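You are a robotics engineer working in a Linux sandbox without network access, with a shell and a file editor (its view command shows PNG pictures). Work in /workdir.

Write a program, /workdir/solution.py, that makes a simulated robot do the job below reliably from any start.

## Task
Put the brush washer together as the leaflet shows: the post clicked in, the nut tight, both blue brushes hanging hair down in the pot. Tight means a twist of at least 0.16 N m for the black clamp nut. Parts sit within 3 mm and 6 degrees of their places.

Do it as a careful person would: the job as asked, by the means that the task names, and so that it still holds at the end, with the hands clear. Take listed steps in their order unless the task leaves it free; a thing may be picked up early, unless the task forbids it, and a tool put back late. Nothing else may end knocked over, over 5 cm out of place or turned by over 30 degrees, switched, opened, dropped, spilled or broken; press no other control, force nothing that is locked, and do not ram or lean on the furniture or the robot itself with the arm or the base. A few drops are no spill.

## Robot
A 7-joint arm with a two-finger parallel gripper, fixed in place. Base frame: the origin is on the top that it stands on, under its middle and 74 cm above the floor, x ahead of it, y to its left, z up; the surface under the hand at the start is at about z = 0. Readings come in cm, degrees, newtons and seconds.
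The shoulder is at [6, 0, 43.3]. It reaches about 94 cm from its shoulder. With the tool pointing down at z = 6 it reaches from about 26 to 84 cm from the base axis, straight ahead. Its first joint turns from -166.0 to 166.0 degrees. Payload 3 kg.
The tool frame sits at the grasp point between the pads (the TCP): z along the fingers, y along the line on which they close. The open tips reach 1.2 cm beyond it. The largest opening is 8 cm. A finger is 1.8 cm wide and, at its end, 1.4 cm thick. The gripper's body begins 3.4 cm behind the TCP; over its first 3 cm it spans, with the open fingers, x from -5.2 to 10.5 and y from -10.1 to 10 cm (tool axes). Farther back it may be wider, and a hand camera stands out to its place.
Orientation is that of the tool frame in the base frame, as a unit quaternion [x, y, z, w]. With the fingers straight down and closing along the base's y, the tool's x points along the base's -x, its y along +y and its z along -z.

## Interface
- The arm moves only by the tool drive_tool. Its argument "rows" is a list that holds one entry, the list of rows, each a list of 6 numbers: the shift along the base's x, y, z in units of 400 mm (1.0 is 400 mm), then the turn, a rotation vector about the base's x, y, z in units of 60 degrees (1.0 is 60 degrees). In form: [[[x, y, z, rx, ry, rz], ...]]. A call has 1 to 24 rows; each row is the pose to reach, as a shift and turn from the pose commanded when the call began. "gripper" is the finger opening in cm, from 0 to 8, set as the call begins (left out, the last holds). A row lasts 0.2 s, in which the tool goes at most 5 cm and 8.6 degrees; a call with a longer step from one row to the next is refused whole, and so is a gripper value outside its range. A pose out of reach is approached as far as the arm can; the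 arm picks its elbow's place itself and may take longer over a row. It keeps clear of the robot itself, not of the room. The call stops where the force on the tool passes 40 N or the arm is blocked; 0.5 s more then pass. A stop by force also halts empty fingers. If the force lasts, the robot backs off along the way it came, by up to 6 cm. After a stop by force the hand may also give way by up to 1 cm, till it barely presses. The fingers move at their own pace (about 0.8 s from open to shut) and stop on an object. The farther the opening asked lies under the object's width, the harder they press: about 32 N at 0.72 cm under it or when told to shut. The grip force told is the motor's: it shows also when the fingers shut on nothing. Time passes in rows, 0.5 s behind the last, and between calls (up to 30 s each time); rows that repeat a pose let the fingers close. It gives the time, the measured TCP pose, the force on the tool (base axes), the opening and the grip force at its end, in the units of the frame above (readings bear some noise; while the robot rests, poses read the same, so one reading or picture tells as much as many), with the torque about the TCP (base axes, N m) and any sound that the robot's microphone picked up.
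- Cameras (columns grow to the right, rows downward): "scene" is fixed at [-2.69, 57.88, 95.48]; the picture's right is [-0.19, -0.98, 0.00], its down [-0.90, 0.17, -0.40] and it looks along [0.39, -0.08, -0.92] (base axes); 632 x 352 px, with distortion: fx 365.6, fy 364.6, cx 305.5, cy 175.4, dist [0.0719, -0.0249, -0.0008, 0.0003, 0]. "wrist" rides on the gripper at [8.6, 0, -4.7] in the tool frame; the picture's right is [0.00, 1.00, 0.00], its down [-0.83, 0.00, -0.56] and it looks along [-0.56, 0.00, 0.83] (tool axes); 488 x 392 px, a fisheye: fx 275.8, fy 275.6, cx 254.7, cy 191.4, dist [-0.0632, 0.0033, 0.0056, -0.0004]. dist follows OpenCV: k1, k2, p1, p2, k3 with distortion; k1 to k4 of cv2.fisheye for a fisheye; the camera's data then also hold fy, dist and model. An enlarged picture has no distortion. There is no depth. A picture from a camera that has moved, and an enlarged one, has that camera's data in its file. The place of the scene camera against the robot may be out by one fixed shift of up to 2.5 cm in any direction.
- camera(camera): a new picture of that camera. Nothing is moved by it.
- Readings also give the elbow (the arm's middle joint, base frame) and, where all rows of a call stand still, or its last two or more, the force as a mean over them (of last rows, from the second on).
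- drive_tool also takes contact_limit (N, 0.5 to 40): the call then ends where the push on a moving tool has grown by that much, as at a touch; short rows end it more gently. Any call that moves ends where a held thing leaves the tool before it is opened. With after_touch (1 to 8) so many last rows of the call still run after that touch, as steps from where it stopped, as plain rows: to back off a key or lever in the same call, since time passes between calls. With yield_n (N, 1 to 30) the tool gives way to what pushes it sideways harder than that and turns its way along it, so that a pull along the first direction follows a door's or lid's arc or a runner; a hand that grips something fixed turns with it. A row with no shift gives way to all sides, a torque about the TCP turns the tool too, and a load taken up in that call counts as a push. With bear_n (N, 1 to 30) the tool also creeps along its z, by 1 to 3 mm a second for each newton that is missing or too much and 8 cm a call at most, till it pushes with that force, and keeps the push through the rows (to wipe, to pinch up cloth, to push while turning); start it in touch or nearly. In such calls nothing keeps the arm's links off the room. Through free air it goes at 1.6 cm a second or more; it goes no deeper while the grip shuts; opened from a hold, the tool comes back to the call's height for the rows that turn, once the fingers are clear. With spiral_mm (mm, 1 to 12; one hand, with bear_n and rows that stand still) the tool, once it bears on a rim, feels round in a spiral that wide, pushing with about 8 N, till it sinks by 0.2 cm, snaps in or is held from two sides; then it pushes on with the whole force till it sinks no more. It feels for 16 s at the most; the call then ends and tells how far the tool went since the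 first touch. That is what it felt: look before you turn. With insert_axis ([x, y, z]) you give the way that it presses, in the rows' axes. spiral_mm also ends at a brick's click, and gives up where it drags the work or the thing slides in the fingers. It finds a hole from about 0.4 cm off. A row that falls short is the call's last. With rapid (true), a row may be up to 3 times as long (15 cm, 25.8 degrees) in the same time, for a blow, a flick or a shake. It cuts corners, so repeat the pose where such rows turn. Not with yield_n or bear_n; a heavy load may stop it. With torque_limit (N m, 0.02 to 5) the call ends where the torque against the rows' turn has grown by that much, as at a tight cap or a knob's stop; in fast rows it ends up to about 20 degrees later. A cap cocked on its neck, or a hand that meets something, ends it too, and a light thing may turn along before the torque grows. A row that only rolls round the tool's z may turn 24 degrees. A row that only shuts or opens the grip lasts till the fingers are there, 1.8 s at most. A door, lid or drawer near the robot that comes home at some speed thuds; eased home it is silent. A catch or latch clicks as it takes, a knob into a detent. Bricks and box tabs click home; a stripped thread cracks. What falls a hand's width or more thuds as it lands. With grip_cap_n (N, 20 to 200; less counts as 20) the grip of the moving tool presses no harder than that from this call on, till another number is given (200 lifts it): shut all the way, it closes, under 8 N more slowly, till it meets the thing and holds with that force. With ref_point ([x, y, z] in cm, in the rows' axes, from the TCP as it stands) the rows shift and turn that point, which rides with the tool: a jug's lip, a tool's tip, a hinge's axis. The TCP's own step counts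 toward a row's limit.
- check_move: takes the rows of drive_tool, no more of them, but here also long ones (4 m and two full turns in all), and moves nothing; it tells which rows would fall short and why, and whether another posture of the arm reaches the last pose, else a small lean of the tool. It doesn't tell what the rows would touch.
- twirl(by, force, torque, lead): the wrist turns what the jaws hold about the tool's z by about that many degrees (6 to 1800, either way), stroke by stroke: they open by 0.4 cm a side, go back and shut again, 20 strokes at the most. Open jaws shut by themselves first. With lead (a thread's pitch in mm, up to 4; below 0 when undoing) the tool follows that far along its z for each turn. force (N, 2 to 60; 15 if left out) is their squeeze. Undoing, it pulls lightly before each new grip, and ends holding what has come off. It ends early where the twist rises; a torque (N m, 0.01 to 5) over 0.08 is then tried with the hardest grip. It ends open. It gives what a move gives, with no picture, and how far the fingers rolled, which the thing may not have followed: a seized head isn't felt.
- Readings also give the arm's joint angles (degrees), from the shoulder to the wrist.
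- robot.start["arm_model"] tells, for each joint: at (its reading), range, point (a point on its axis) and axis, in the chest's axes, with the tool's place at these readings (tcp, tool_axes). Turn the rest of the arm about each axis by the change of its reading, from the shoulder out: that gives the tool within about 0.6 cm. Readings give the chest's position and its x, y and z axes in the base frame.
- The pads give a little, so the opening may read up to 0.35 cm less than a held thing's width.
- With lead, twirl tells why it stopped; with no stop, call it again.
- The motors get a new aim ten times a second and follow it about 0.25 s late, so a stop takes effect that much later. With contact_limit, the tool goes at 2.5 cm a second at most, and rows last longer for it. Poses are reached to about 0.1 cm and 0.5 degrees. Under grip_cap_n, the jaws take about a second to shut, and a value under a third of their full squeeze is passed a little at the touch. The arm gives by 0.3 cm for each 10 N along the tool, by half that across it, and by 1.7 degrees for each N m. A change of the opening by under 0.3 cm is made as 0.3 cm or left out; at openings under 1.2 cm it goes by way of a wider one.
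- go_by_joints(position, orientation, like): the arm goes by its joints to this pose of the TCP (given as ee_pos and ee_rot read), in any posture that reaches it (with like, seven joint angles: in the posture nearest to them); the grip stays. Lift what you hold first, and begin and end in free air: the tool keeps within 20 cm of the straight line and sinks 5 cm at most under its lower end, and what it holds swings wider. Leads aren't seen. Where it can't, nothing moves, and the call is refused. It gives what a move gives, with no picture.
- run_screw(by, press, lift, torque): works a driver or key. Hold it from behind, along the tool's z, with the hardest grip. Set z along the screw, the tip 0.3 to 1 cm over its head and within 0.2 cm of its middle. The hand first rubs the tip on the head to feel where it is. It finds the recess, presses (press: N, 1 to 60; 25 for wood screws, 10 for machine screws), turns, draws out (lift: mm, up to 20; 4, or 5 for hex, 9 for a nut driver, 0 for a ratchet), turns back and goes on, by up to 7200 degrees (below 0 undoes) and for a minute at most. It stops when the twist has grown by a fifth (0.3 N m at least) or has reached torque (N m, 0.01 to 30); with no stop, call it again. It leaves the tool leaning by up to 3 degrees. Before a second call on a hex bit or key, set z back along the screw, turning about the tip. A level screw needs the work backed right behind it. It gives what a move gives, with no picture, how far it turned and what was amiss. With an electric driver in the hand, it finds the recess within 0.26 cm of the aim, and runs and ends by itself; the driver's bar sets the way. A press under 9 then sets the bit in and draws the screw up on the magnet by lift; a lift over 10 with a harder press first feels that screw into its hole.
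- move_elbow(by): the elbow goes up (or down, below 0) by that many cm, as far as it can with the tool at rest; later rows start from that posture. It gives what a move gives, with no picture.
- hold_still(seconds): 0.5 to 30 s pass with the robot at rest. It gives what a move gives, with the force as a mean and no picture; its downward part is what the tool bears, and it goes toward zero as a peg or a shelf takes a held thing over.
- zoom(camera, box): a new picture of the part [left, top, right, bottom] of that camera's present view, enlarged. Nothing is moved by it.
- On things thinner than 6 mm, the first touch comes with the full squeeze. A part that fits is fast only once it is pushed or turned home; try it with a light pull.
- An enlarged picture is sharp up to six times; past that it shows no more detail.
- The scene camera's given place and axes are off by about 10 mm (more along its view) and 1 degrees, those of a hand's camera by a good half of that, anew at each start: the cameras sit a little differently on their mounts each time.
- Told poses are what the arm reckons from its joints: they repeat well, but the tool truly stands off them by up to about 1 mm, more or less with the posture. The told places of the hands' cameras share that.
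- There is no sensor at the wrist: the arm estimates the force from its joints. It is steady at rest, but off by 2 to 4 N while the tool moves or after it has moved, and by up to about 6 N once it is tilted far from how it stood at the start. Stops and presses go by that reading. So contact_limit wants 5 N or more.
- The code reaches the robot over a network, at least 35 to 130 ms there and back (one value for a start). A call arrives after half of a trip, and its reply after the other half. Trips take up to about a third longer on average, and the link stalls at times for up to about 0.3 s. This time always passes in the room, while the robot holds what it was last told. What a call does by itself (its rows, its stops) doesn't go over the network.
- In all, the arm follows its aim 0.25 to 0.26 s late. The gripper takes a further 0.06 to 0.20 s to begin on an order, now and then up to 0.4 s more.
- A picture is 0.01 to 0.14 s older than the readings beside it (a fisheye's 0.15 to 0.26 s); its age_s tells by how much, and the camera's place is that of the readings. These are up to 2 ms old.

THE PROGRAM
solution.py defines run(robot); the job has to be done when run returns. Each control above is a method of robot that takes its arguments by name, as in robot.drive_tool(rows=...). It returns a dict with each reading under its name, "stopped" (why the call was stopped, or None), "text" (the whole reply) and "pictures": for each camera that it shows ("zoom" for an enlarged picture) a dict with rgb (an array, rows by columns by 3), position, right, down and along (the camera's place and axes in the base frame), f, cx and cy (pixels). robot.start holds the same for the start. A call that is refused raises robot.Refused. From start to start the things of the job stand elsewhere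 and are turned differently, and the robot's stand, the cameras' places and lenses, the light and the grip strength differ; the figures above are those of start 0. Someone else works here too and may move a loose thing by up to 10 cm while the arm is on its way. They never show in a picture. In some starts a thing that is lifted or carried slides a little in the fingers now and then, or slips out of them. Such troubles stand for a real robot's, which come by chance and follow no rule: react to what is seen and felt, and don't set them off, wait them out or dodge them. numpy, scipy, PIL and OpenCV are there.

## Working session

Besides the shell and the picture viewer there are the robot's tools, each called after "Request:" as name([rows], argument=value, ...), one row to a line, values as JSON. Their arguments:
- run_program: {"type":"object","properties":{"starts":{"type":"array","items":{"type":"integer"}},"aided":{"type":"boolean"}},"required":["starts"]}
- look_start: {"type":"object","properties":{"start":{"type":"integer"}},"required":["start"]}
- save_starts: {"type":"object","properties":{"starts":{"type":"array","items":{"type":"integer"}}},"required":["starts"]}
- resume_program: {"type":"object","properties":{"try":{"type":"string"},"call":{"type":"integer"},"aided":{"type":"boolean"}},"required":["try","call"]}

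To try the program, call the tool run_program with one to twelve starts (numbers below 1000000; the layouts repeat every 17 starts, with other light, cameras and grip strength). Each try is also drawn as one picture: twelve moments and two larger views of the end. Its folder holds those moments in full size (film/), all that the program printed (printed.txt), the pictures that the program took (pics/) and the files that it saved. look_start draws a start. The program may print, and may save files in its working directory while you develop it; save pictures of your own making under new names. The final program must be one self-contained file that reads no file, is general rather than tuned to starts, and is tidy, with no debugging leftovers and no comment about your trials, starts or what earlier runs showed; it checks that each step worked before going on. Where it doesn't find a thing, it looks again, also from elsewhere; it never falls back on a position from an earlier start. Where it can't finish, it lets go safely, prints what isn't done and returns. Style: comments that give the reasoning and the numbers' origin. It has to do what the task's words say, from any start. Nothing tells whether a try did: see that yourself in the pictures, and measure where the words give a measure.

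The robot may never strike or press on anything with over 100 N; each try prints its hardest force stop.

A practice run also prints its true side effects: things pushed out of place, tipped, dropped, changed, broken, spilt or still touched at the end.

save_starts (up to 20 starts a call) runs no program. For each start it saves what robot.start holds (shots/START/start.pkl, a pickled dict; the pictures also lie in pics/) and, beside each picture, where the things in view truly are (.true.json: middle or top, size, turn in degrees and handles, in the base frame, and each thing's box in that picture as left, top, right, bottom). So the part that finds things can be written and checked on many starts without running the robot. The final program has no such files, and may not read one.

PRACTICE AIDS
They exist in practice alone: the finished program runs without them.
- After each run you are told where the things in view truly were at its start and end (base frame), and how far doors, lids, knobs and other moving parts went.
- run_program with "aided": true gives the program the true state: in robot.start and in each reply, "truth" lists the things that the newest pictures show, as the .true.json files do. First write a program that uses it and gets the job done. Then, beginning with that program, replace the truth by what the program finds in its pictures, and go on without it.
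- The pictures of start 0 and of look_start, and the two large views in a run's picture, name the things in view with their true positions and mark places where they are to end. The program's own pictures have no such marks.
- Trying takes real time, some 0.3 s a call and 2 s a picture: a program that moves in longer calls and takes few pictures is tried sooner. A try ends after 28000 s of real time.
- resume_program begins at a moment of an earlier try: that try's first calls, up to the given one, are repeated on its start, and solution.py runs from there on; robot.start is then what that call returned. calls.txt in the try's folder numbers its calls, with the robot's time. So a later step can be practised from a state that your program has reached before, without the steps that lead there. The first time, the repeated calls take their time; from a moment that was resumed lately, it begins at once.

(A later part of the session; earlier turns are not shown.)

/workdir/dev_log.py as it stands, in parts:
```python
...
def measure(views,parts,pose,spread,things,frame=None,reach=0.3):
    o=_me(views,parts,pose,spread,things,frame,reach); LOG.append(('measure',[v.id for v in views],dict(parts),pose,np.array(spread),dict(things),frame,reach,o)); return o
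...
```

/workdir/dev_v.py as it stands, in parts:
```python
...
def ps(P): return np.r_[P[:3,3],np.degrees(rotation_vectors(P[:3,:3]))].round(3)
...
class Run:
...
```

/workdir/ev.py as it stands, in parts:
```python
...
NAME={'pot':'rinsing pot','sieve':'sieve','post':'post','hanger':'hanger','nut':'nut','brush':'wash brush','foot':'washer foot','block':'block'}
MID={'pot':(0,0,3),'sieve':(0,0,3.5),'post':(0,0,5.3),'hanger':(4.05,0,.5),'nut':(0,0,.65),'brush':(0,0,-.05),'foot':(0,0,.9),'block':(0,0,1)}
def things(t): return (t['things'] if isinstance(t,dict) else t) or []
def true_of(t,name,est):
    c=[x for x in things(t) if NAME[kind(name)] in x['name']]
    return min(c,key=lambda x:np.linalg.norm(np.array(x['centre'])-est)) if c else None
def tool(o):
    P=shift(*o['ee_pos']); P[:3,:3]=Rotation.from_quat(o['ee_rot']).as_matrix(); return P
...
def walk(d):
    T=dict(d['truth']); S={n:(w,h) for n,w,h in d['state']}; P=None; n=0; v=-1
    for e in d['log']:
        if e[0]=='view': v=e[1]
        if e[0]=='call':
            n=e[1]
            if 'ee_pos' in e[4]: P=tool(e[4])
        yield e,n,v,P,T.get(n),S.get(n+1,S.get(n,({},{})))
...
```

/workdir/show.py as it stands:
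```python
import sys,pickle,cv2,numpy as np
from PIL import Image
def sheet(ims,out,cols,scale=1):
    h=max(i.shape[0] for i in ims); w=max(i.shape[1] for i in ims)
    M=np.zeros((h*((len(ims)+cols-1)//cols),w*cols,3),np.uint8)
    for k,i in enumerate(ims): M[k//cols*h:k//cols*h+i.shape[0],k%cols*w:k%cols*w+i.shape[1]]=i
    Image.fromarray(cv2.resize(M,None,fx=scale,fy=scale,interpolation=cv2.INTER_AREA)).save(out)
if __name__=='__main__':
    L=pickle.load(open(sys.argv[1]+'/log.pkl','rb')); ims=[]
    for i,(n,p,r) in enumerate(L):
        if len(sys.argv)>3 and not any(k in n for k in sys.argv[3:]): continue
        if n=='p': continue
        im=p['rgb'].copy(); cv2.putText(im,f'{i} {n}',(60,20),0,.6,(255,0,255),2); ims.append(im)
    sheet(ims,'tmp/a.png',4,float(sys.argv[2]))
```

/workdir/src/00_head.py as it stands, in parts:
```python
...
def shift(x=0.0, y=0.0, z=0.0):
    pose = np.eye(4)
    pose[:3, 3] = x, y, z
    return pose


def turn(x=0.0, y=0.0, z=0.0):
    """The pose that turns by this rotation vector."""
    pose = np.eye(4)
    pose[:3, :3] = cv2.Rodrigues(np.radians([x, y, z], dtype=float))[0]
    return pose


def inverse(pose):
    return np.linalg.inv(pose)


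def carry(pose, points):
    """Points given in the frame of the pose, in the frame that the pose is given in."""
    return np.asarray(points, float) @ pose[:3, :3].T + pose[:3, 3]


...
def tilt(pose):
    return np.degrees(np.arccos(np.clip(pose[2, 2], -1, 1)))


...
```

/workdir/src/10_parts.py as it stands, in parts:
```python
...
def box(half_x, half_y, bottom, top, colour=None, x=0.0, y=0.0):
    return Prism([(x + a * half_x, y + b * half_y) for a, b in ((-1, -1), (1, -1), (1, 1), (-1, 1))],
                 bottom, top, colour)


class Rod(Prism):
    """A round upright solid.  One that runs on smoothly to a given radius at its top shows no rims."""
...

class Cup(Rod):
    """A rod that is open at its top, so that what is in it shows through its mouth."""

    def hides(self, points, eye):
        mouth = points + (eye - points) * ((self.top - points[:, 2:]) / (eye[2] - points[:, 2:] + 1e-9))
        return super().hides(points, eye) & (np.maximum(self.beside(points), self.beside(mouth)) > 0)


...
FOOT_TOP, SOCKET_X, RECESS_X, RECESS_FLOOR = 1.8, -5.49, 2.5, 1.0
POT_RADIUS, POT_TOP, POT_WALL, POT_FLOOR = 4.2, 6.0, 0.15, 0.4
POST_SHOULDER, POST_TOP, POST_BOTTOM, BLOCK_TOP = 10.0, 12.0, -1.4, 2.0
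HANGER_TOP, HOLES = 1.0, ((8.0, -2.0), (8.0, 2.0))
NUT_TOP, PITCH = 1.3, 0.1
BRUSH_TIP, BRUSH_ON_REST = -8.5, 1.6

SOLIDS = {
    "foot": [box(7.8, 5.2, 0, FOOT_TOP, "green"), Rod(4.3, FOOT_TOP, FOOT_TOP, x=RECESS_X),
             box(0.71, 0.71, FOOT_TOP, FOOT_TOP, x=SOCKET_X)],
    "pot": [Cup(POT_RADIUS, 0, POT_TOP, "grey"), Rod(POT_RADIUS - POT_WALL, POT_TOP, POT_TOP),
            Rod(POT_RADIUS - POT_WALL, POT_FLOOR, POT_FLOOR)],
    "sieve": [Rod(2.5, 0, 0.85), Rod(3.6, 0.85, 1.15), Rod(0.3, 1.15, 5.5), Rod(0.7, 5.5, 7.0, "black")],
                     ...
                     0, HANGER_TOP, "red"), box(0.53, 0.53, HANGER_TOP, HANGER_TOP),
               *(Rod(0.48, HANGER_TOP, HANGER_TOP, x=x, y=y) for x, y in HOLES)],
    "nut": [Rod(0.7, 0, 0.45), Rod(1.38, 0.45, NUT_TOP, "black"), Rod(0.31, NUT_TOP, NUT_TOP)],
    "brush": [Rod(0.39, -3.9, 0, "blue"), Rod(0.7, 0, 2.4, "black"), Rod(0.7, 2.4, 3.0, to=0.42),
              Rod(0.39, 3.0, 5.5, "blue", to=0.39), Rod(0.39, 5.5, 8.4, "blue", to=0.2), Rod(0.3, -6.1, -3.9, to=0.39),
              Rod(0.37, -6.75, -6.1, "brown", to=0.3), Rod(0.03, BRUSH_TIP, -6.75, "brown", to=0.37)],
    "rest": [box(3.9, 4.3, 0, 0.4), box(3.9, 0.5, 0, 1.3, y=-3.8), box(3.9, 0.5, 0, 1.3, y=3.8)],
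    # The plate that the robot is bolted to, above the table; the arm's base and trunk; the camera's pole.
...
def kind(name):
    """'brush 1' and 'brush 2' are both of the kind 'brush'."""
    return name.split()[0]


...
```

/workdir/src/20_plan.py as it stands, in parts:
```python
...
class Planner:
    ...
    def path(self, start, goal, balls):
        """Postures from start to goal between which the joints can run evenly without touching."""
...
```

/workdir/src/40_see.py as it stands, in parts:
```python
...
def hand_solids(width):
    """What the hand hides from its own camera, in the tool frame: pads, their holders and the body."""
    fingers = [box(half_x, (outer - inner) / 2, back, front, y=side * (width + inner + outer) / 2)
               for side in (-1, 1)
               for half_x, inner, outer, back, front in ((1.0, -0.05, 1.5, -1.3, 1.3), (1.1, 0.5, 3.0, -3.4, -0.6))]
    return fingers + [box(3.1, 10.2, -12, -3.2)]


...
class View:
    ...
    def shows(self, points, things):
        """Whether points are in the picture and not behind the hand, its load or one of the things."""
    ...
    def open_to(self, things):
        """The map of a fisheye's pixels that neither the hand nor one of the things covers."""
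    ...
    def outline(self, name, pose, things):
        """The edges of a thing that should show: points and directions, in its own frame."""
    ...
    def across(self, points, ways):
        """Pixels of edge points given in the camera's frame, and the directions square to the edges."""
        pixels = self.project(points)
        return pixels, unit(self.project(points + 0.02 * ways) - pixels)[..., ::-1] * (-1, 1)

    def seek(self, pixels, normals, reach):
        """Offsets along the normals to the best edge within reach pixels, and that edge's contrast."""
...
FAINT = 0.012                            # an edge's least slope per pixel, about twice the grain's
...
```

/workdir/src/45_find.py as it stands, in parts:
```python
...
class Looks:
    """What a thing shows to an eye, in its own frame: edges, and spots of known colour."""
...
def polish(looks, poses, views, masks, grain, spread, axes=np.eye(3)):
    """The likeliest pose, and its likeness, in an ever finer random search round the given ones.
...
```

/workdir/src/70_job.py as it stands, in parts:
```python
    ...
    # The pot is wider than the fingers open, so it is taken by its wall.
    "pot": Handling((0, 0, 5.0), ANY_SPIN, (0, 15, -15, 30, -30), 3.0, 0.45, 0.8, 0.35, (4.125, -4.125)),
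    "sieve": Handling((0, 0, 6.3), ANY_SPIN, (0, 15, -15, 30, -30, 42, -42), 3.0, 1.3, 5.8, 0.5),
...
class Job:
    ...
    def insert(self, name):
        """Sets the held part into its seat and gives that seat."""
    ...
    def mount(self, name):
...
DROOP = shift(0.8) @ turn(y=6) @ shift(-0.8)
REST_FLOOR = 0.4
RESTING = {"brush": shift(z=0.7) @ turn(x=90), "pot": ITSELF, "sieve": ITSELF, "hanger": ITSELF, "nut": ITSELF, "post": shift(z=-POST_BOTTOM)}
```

View /workdir/tmp/a.png

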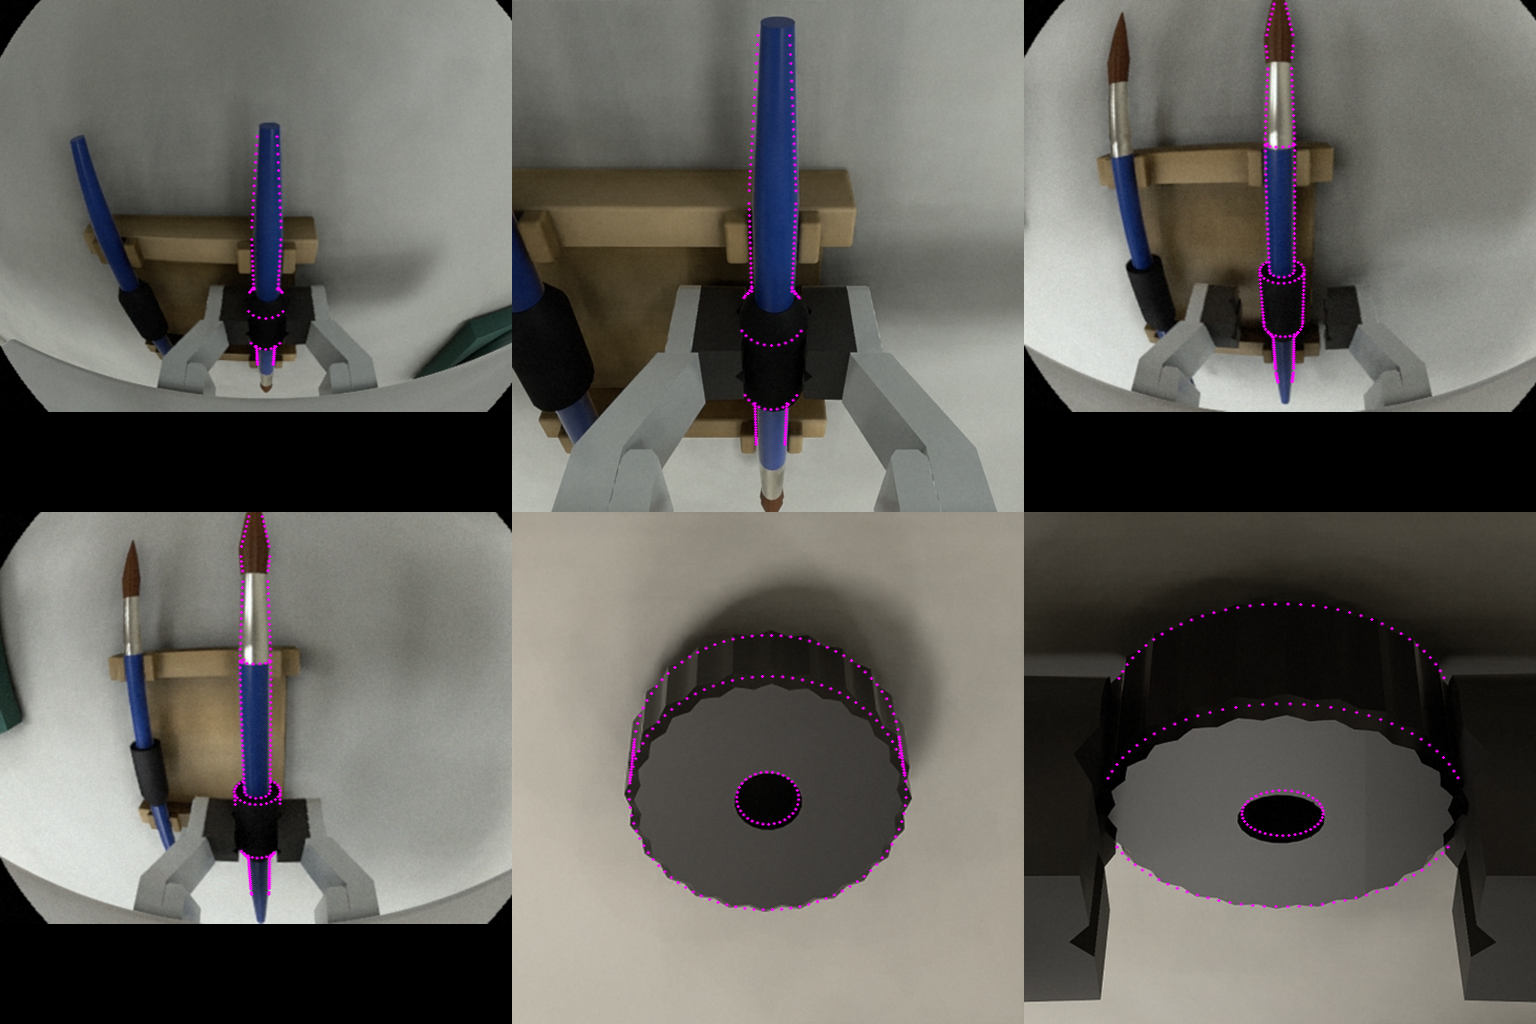

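```bash
cd /workdir; cat > tmp/refine.py <<'E'
import sys; sys.path.insert(0,'.')
from ev import *
import dev_v
def hs(width):
    fingers = [box(half_x, (outer - inner) / 2, back, front, y=side * (width + inner + outer) / 2) for side in (-1, 1)
               for half_x, inner, outer, back, front in ((1.0, -0.05, 1.5, -1.3, 1.3), (1.1, 0.5, 3.0, -3.4, -0.6))]
    return fingers + [box(2.0, 10.2, -12, -3.4)]
dev_v.hand_solids=hs
K=sys.argv[1]
MOD={'nut':(lambda r,z0,rt,rh,zt:[Rod(.7,0,z0),Rod(r,z0,zt,to=rt),Rod(r,z0,z0),Rod(rt,zt,zt,'black'),Rod(rh,zt,zt)],[1.38,.45,1.31,.32,1.3],[.02,.04,.02,.015,0]),
 'pot':(lambda r,ri,zt,rf,zf,zb,rb:[Cup(r,zb,zt,'grey'),Rod(ri,zt,zt),Rod(rf,zf,zf)],[4.2,4.0,6.0,4.0,.4,0.0,4.2],[.03,.03,.04,.05,.08,.04,0]),
 'brush':(lambda rs,rc,zc,z3,z5,re,ze,zf,rf,zh,zb,rb,z0:[Rod(rs,zf,z0,'blue'),Rod(rc,z0,zc,'black',to=rc),Rod(rc,z0,z0),Rod(rc,zc,z3,to=.42),Rod(.42,z3,z3),Rod(rs,z3,z5,'blue',to=rs),Rod(rs,z5,ze,'blue',to=re),Rod(re,ze,ze),Rod(rf,zh,zf,to=rs),Rod(rf,zh,zh),Rod(rb,zb,zh,'brown',to=rf),Rod(.03,-8.5,zb,'brown',to=rb)],
    [.39,.7,2.4,3.0,5.5,.2,8.4,-3.9,.3,-6.1,-6.75,.37,0.],[.01,.015,.1,.08,.3,.015,.06,.06,.02,.06,.12,.02,0])}
mk,th,st=MOD[K]; th=np.array(th); cases=[]
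for r in sorted(glob.glob('runs/015_*'))+['runs/009_start1']:
    R=Run(r.split('/')[1]); L=[e for e in R.log if e[0] in('measure','say')]
    for i,e in enumerate(L):
        if e[0]=='say' and e[1].startswith('near '+K):
            m=L[i-2]; cases.append(([R.V[j] for j in m[1]],m[2],m[8][0].copy(),m[5],R.table)); c=cases[-1]
            if K!='brush': c[2][2,3]=R.table; c[2][:3,:3]=np.eye(3)
print(len(cases))
def score(th,show=False):
    SOLIDS[K]=mk(*th); tot=[]
    for V,parts,pose,things,tz in cases:
        p,sh=measure(V,parts,pose,(.2,.2,.03 if K!='brush' else .1,.1,.1,1),things,reach=.12); s=[]; name=list(parts)[0]
        for v in V:
            pts,ways=v.outline(name,p,things)
            if len(pts)<5: continue
            F=inverse(v.camera)@p; q=carry(F,pts); px,nr=v.across(q,ways@F[:3,:3].T); per=v.picture['f']/np.linalg.norm(q,axis=1)
            o,c=v.seek(px,nr,max(2,.1*np.median(per))); s.append(np.mean(np.clip(c/FAINT-.7,0,1.5)/1.5*np.exp(-(o/np.maximum(.03*per,.8))**2)))
        tot.append(np.mean(s))
        if show: print('   ',round(sh,2),round(tot[-1],2),ps(inverse(pose)@p))
    return np.mean(tot)
best=score(th); print(best)
for sweep in range(3):
    for i in np.flatnonzero(st):
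        for sg in (1,-1):
            moved=False
            while True:
                t=th.copy(); t[i]+=sg*st[i]*(1,.6,.4)[sweep]; s=score(t)
                if s>best+1e-4: best,th,moved=s,t,True
                else: break
            if moved: break
    print(round(best,3),th,flush=True)
score(th,True)
E
(timeout 560 python tmp/refine.py brush > tmp/o1 2>&1 &  (timeout 280 python tmp/refine.py nut; timeout 280 python tmp/refine.py pot) > tmp/o2 2>&1; wait); cat tmp/o1 tmp/o2
```

```text
8
0.6463522056869923
0.671 [ 0.38   0.685  2.3    3.     4.9    0.2    8.34  -3.84   0.32  -5.98  -6.75   0.37   0.   ]
0.675 [ 0.374  0.685  2.3    3.     4.9    0.2    8.34  -3.804  0.308 -5.98  -6.75   0.37   0.   ]
0.68 [ 0.374  0.685  2.3    3.     4.9    0.206  8.364 -3.804  0.316 -5.98  -6.75   0.362  0.   ]
    0.78 0.62 [-0.004  0.086  0.107  0.048 -0.005 -0.   ]
    0.92 0.77 [-0.002  0.084  0.118 -0.032 -0.009 -0.   ]
    0.84 0.66 [-0.     0.125 -0.069  0.013  0.011 -0.   ]
    0.79 0.64 [-0.001  0.045  0.052  0.036  0.102  0.   ]
    0.93 0.79 [ 0.002  0.056  0.102 -0.165 -0.006 -0.   ]
    0.87 0.73 [ 0.001  0.053  0.087 -0.154 -0.024  0.   ]
    0.75 0.58 [-0.007  0.076  0.08  -0.032  0.038 -0.   ]
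    0.81 0.65 [-0.003  0.07   0.101 -0.027  0.011 -0.   ]
5
0.3246155796995893
0.354 [1.38 0.45 1.27 0.32 1.3 ]
0.362 [1.392 0.474 1.27  0.302 1.3  ]
0.362 [1.392 0.474 1.27  0.296 1.3  ]
    0.51 0.37 [-0.067  0.051 -0.04   0.003 -0.003 -0.   ]
    0.47 0.28 [ 0.002 -0.011  0.013  0.005  0.018  0.001]
    0.55 0.43 [-0.033  0.009  0.045  0.006  0.002  0.003]
    0.46 0.37 [-0.079 -0.042 -0.025  0.008  0.008  0.   ]
    0.49 0.37 [-0.047  0.036 -0.032 -0.004  0.014 -0.003]
7
0.3316299334656102
0.446 [4.2  4.09 6.04 4.1  0.4  0.04 4.2 ]
0.446 [4.2  4.09 6.04 4.1  0.4  0.04 4.2 ]
0.446 [4.2  4.09 6.04 4.1  0.4  0.04 4.2 ]
    0.57 0.39 [ 0.018  0.012  0.02   0.026 -0.146  0.022]
    0.66 0.5 [ 0.009 -0.002  0.01   0.02   0.089  0.006]
    0.64 0.47 [ 0.019 -0.002 -0.001 -0.054 -0.133  0.022]
    0.68 0.53 [ 0.02  -0.024 -0.004 -0.247 -0.031 -0.098]
    0.55 0.42 [ 0.025 -0.012  0.058  0.115 -0.039  0.036]
    0.51 0.38 [-0.003  0.009  0.056  0.015  0.139 -0.058]
    0.57 0.43 [-0.011 -0.017  0.033 -0.16   0.009  0.028]
```

```bash
cd /workdir; cat > sub.py <<'E'
def sub(f,a,b):
    s=open('/workdir/src/'+f).read(); assert s.count(a)==1,(f,a,s.count(a)); open('/workdir/src/'+f,'w').write(s.replace(a,b))
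E
python - <<'E'
from sub import sub
f='10_parts.py'
sub(f,'POT_RADIUS, POT_TOP, POT_WALL, POT_FLOOR = 4.2, 6.0, 0.15, 0.4','POT_FLOOR = 0.4')
sub(f,'''    "pot": [Cup(POT_RADIUS, 0, POT_TOP, "grey"), Rod(POT_RADIUS - POT_WALL, POT_TOP, POT_TOP),
            Rod(POT_RADIUS - POT_WALL, POT_FLOOR, POT_FLOOR)],''','''    "pot": [Cup(4.2, 0.04, 6.04, "grey"), rim(4.09, 6.04), rim(4.09, POT_FLOOR)],''')
sub(f,'Rod(4.3, FOOT_TOP, FOOT_TOP, x=RECESS_X)','rim(4.3, FOOT_TOP, x=RECESS_X)')
sub(f,'Rod(0.48, HANGER_TOP, HANGER_TOP, x=x, y=y)','rim(0.48, HANGER_TOP, x=x, y=y)')
sub(f,'''[Rod(0.7, 0, 0.45), Rod(1.38, 0.45, NUT_TOP, "black"), Rod(0.31, NUT_TOP, NUT_TOP)]''','''[Rod(0.7, 0, 0.45), rim(1.38, 0.45), Rod(1.38, 0.45, NUT_TOP, to=1.33), rim(1.33, NUT_TOP, "black"),
            rim(0.32, NUT_TOP)]''')
s=open('src/'+f).read(); a=s.index('    "brush": [Rod(0.39, -3.9'); b=s.index('    "rest":')
s=s[:a]+'''    "brush": [Rod(0.375, -3.8, 0, "blue"), rim(0.685, 0), Rod(0.685, 0, 2.3, "black", to=0.685),
              Rod(0.685, 2.3, 3.0, to=0.42), rim(0.42, 3.0), Rod(0.375, 3.0, 4.9, "blue", to=0.375),
              Rod(0.375, 4.9, 8.37, "blue", to=0.205), rim(0.205, 8.37), Rod(0.315, -6.0, -3.8, to=0.375),
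              rim(0.315, -6.0), Rod(0.36, -6.75, -6.0, "brown", to=0.315), Rod(0.03, -8.45, -6.75, "brown", to=0.36)],
'''+s[b:]
s=s.replace('BRUSH_TIP, BRUSH_ON_REST = -8.5, 1.6','BRUSH_ON_REST, REST_FLOOR = 1.6, 0.4').replace('box(3.9, 4.3, 0, 0.4)','box(3.9, 4.3, 0, REST_FLOOR)')
s=s.replace('''class Cup(Rod):''','''def rim(radius, z, colour=None, x=0.0, y=0.0):
    return Rod(radius, z, z, colour, x, y)


class Cup(Rod):''')
open('src/'+f,'w').write(s)
sub('40_see.py','box(3.1, 10.2, -12, -3.2)','box(2.2, 10.2, -12, -3.3)')
sub('70_job.py','REST_FLOOR = 0.4\n','')
sub('70_job.py','(4.125, -4.125)','(3.94, -3.94)')
E
sed -i 's/(0,0,-.05)/(0,0,0)/' ev.py
cat > tmp/t12.py <<'E'
import sys; sys.path.insert(0,'.')
from ev import *
import time
def slipped(views,held):
    (name,hold),=held.items(); view=views[0]; tool=view.tool
    frame=tool@turn(y=np.degrees(np.arctan2(-tool[2,0],-tool[2,2])))
    br=kind(name)=='brush'; sw={'hanger':8,'brush':4,'nut':1}.get(kind(name),2)
    view.held={}
    looks=Looks(held,view.mount[:3,3],lambda p:view.shows(carry(tool,p),{}))
    pose,score=polish(looks,[tool],[view],[view.open_to({})],.15,np.array([.4 if br else .03,0,.8,0,sw,0]),frame[:3,:3])
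    sp=(.2 if br else .03,.02,.2,.3,sw/3,.3); out=[]
    for v in views: v.held={}
    for p in (tool,pose): out.append(measure(views,held,p,sp,{},frame,.15))
    return [(inverse(tool)@p,s) for p,s in out],score
for r in sorted(glob.glob('runs/'+sys.argv[1])):
    R=Run(r.split('/')[1]); d=R.__dict__; print('#',r); first={}
    for e,n,v,P,t,(w,h) in walk(d):
        if e[0]=='measure': m=e
        if e[0]=='say' and e[1].startswith('hold') and h and any(k in e[1] for k in sys.argv[2:]):
            name=list(m[2])[0]; held=dict(m[2])
            if name=='pot': held['pot']=shift(y=-np.sign(held['pot'][1,3])*.185)@held['pot']
            if kind(name)=='brush': held[name]=held[name]@shift(z=.09)
            t0=time.time(); res,score=slipped([R.V[i] for i in m[1]],held); o=''
            for sl,sh in res:
                est=carry(P@sl@held[name],MID[kind(name)]); x=true_of(t,name,est)
                o+=' | %.2f slip%s err%s t%.1f'%(sh,f(ps(sl)[[0,2,4]]),f((P[:3,:3].T@(est-x['centre']))[[0,2]]),tilt(P@sl@held[name]))
            print(n,name[:5],'%.2f'%score,o,'true',x['tilt'])
E
python tmp/t12.py 015_start7 pot; python tmp/t12.py 015_start6 hanger; python tmp/t12.py '015_start[234]' brush
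```

```text
# runs/015_start7
51 pot 0.41  | 0.38 slip(-0.02 -0.01 -0.31) err(-0.00 -0.20) t0.3 | 0.39 slip(-0.10 0.11 1.69) err(-0.02 -0.08) t1.9 true 0
55 pot 0.39  | 0.34 slip(0.01 -0.03 -0.24) err(0.00 -0.18) t1.0 | 0.40 slip(-0.11 -0.13 -0.91) err(-0.17 -0.32) t0.8 true 1
60 pot 0.45  | 0.43 slip(0.03 -0.07 0.03) err(-0.02 -0.67) t0.5 | 0.52 slip(-0.12 0.51 1.27) err(-0.15 -0.11) t1.2 true 1
66 pot 0.41  | 0.42 slip(0.02 -0.05 0.01) err(0.01 -0.70) t0.4 | 0.58 slip(-0.13 0.53 1.43) err(-0.11 -0.14) t1.3 true 1
73 pot 0.40  | 0.40 slip(-0.01 -0.01 0.19) err(-0.02 -0.56) t0.1 | 0.39 slip(-0.06 0.23 0.12) err(-0.08 -0.35) t0.5 true 1
106 pot 0.46  | 0.25 slip(-0.05 -0.01 -0.49) err(0.01 -1.53) t0.6 | 0.49 slip(-0.09 1.15 -0.95) err(-0.04 -0.38) t0.8 true 1
112 pot 0.45  | 0.29 slip(-0.03 0.05 0.14) err(-0.05 -1.41) t0.3 | 0.37 slip(-0.03 1.04 -0.79) err(-0.08 -0.43) t0.8 true 1
119 pot 0.44  | 0.32 slip(-0.04 0.08 0.35) err(-0.07 -1.31) t0.4 | 0.39 slip(-0.06 1.02 -1.43) err(-0.14 -0.37) t2.1 true 0
152 pot 0.47  | 0.24 slip(-0.04 0.07 0.49) err(-0.02 -1.26) t0.5 | 0.47 slip(-0.03 1.04 0.12) err(-0.03 -0.32) t0.2 true 1
158 pot 0.45  | 0.28 slip(-0.03 0.05 0.24) err(0.01 -1.24) t0.4 | 0.35 slip(-0.03 0.91 -0.71) err(-0.00 -0.39) t1.0 true 1
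165 pot 0.39  | 0.30 slip(-0.06 0.14 0.25) err(0.00 -1.11) t0.1 | 0.39 slip(-0.05 0.94 -1.33) err(-0.03 -0.35) t1.7 true 2
# runs/015_start6
214 hange 0.50  | 0.86 slip(0.00 -0.02 0.06) err(0.05 -0.21) t0.4 | 0.86 slip(0.00 -0.02 0.08) err(0.05 -0.21) t0.4 true 0
218 hange 0.54  | 0.84 slip(0.01 -0.03 -0.30) err(0.05 -0.17) t0.8 | 0.84 slip(0.01 -0.03 -0.31) err(0.06 -0.17) t0.8 true 0
224 hange 0.63  | 0.82 slip(0.01 -0.01 -0.04) err(0.10 -0.13) t0.4 | 0.82 slip(0.01 -0.01 -0.04) err(0.10 -0.13) t0.4 true 1
250 hange 0.58  | 0.39 slip(-0.03 -0.03 -1.01) err(0.14 -1.03) t0.9 | 0.74 slip(0.10 0.16 -10.75) err(0.05 -0.20) t10.7 true 11
276 hange 0.57  | 0.33 slip(0.05 -0.07 -2.43) err(0.50 -1.79) t1.3 | 0.80 slip(0.08 0.38 -19.42) err(0.06 -0.25) t15.7 true 17
302 hange 0.57  | 0.33 slip(0.05 -0.06 -2.49) err(0.54 -1.63) t1.2 | 0.80 slip(0.08 0.37 -18.74) err(0.12 -0.16) t15.0 true 16
328 hange 0.56  | 0.34 slip(0.04 -0.03 -2.42) err(0.53 -1.69) t1.6 | 0.85 slip(0.03 0.43 -18.59) err(0.07 -0.20) t14.7 true 16
# runs/015_start2
293 brush 0.52  | 0.68 slip(0.09 0.02 -0.50) err(-0.07 0.01) t89.8 | 0.73 slip(0.22 -0.06 0.31) err(0.08 -0.09) t90.6 true 90
296 brush 0.55  | 0.74 slip(0.09 0.03 -0.25) err(-0.07 -0.04) t90.1 | 0.84 slip(0.22 -0.05 0.42) err(0.07 -0.14) t90.8 true 90
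301 brush 0.38  | 0.73 slip(0.10 -0.01 0.06) err(-0.09 -0.12) t0.3 | 0.84 slip(0.22 -0.06 0.10) err(0.03 -0.17) t0.3 true 0
317 brush 0.39  | 0.82 slip(0.13 -0.03 0.93) err(-0.11 -0.10) t1.0 | 0.86 slip(0.23 -0.07 0.15) err(-0.02 -0.12) t0.2 true 0
334 brush 0.39  | 0.81 slip(0.13 -0.05 1.42) err(-0.05 -0.10) t1.5 | 0.85 slip(0.23 -0.06 0.36) err(0.04 -0.09) t0.4 true 0
351 brush 0.39  | 0.81 slip(0.13 -0.01 0.68) err(-0.05 -0.07) t0.6 | 0.85 slip(0.24 -0.08 0.23) err(0.05 -0.13) t0.2 true 0
368 brush 0.39  | 0.83 slip(0.15 -0.02 0.85) err(-0.03 -0.06) t0.8 | 0.85 slip(0.23 -0.07 0.48) err(0.06 -0.10) t0.4 true 0
385 brush 0.40  | 0.83 slip(0.15 -0.04 1.12) err(-0.03 -0.17) t1.3 | 0.84 slip(0.23 -0.07 0.76) err(0.05 -0.19) t0.9 true 0
# runs/015_start3
272 brush 0.44  | 0.90 slip(0.05 -0.13 0.43) err(-0.01 -0.10) t89.5 | 0.90 slip(0.19 -0.19 0.39) err(0.13 -0.16) t89.5 true 90
276 brush 0.45  | 0.95 slip(0.01 -0.07 -0.12) err(-0.04 -0.03) t90.0 | 0.89 slip(-0.05 -0.06 0.03) err(-0.10 -0.01) t89.9 true 90
282 brush 0.43  | 0.86 slip(0.05 -0.12 0.29) err(0.01 -0.19) t1.7 | 0.77 slip(-0.14 0.02 -0.60) err(-0.18 -0.07) t0.9 true 1
299 brush 0.43  | 0.89 slip(0.05 -0.12 0.23) err(-0.04 -0.20) t1.7 | 0.82 slip(-0.07 -0.05 -0.13) err(-0.16 -0.14) t1.4 true 2
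316 brush 0.42  | 0.89 slip(0.05 -0.12 0.24) err(-0.03 -0.16) t1.5 | 0.89 slip(0.04 -0.11 0.12) err(-0.04 -0.15) t1.4 true 1
333 brush 0.41  | 0.89 slip(0.04 -0.11 0.18) err(-0.06 -0.18) t1.7 | 0.82 slip(-0.03 -0.08 0.17) err(-0.13 -0.15) t1.7 true 2
350 brush 0.41  | 0.89 slip(0.04 -0.12 0.26) err(-0.05 -0.18) t1.6 | 0.88 slip(0.04 -0.12 0.24) err(-0.05 -0.18) t1.6 true 1
367 brush 0.42  | 0.90 slip(0.04 -0.11 0.23) err(-0.05 -0.12) t1.7 | 0.81 slip(-0.05 -0.07 0.17) err(-0.14 -0.08) t1.6 true 1
# runs/015_start4
263 brush 0.49  | 0.91 slip(0.17 -0.12 0.02) err(0.22 -0.23) t89.8 | 0.89 slip(0.03 -0.07 0.09) err(0.08 -0.19) t89.8 true 90
267 brush 0.44  | 0.89 slip(0.11 -0.07 -0.06) err(0.14 -0.17) t89.9 | 0.88 slip(-0.02 -0.03 0.00) err(0.01 -0.13) t89.9 true 90
273 brush 0.39  | 0.87 slip(0.19 -0.12 0.15) err(0.26 -0.32) t0.3 | 0.78 slip(-0.07 -0.05 0.28) err(0.00 -0.25) t0.4 true 0
279 brush 0.44  | 0.92 slip(0.19 -0.12 0.11) err(0.20 -0.34) t0.2 | 0.80 slip(-0.07 -0.06 1.35) err(-0.05 -0.25) t1.1 true 0
286 brush 0.24  | 0.57 slip(0.15 -0.08 0.26) err(0.20 -0.26) t0.6 | 0.62 slip(0.35 0.45 7.13) err(0.47 0.45) t7.4 true 0
310 brush 0.44  | 0.86 slip(0.21 -0.13 0.15) err(0.31 -0.27) t89.9 | 0.85 slip(0.01 -0.05 0.08) err(0.10 -0.19) t89.9 true 90
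314 brush 0.50  | 0.91 slip(0.17 -0.10 0.13) err(0.27 -0.31) t89.9 | 0.89 slip(-0.02 -0.04 0.12) err(0.08 -0.24) t89.9 true 90
321 brush 0.40  | 0.88 slip(0.20 -0.13 0.10) err(0.26 -0.26) t0.1 | 0.88 slip(0.19 -0.13 0.10) err(0.26 -0.25) t0.1 true 0
327 brush 0.50  | 0.93 slip(0.18 -0.12 -0.07) err(0.21 -0.26) t0.2 | 0.85 slip(-0.01 -0.03 -0.15) err(0.02 -0.18) t0.3 true 0
334 brush 0.26  | 0.64 slip(0.14 -0.08 0.66) err(0.20 -0.20) t0.8 | 0.72 slip(0.28 0.30 5.68) err(0.39 0.30) t5.8 true 0
```

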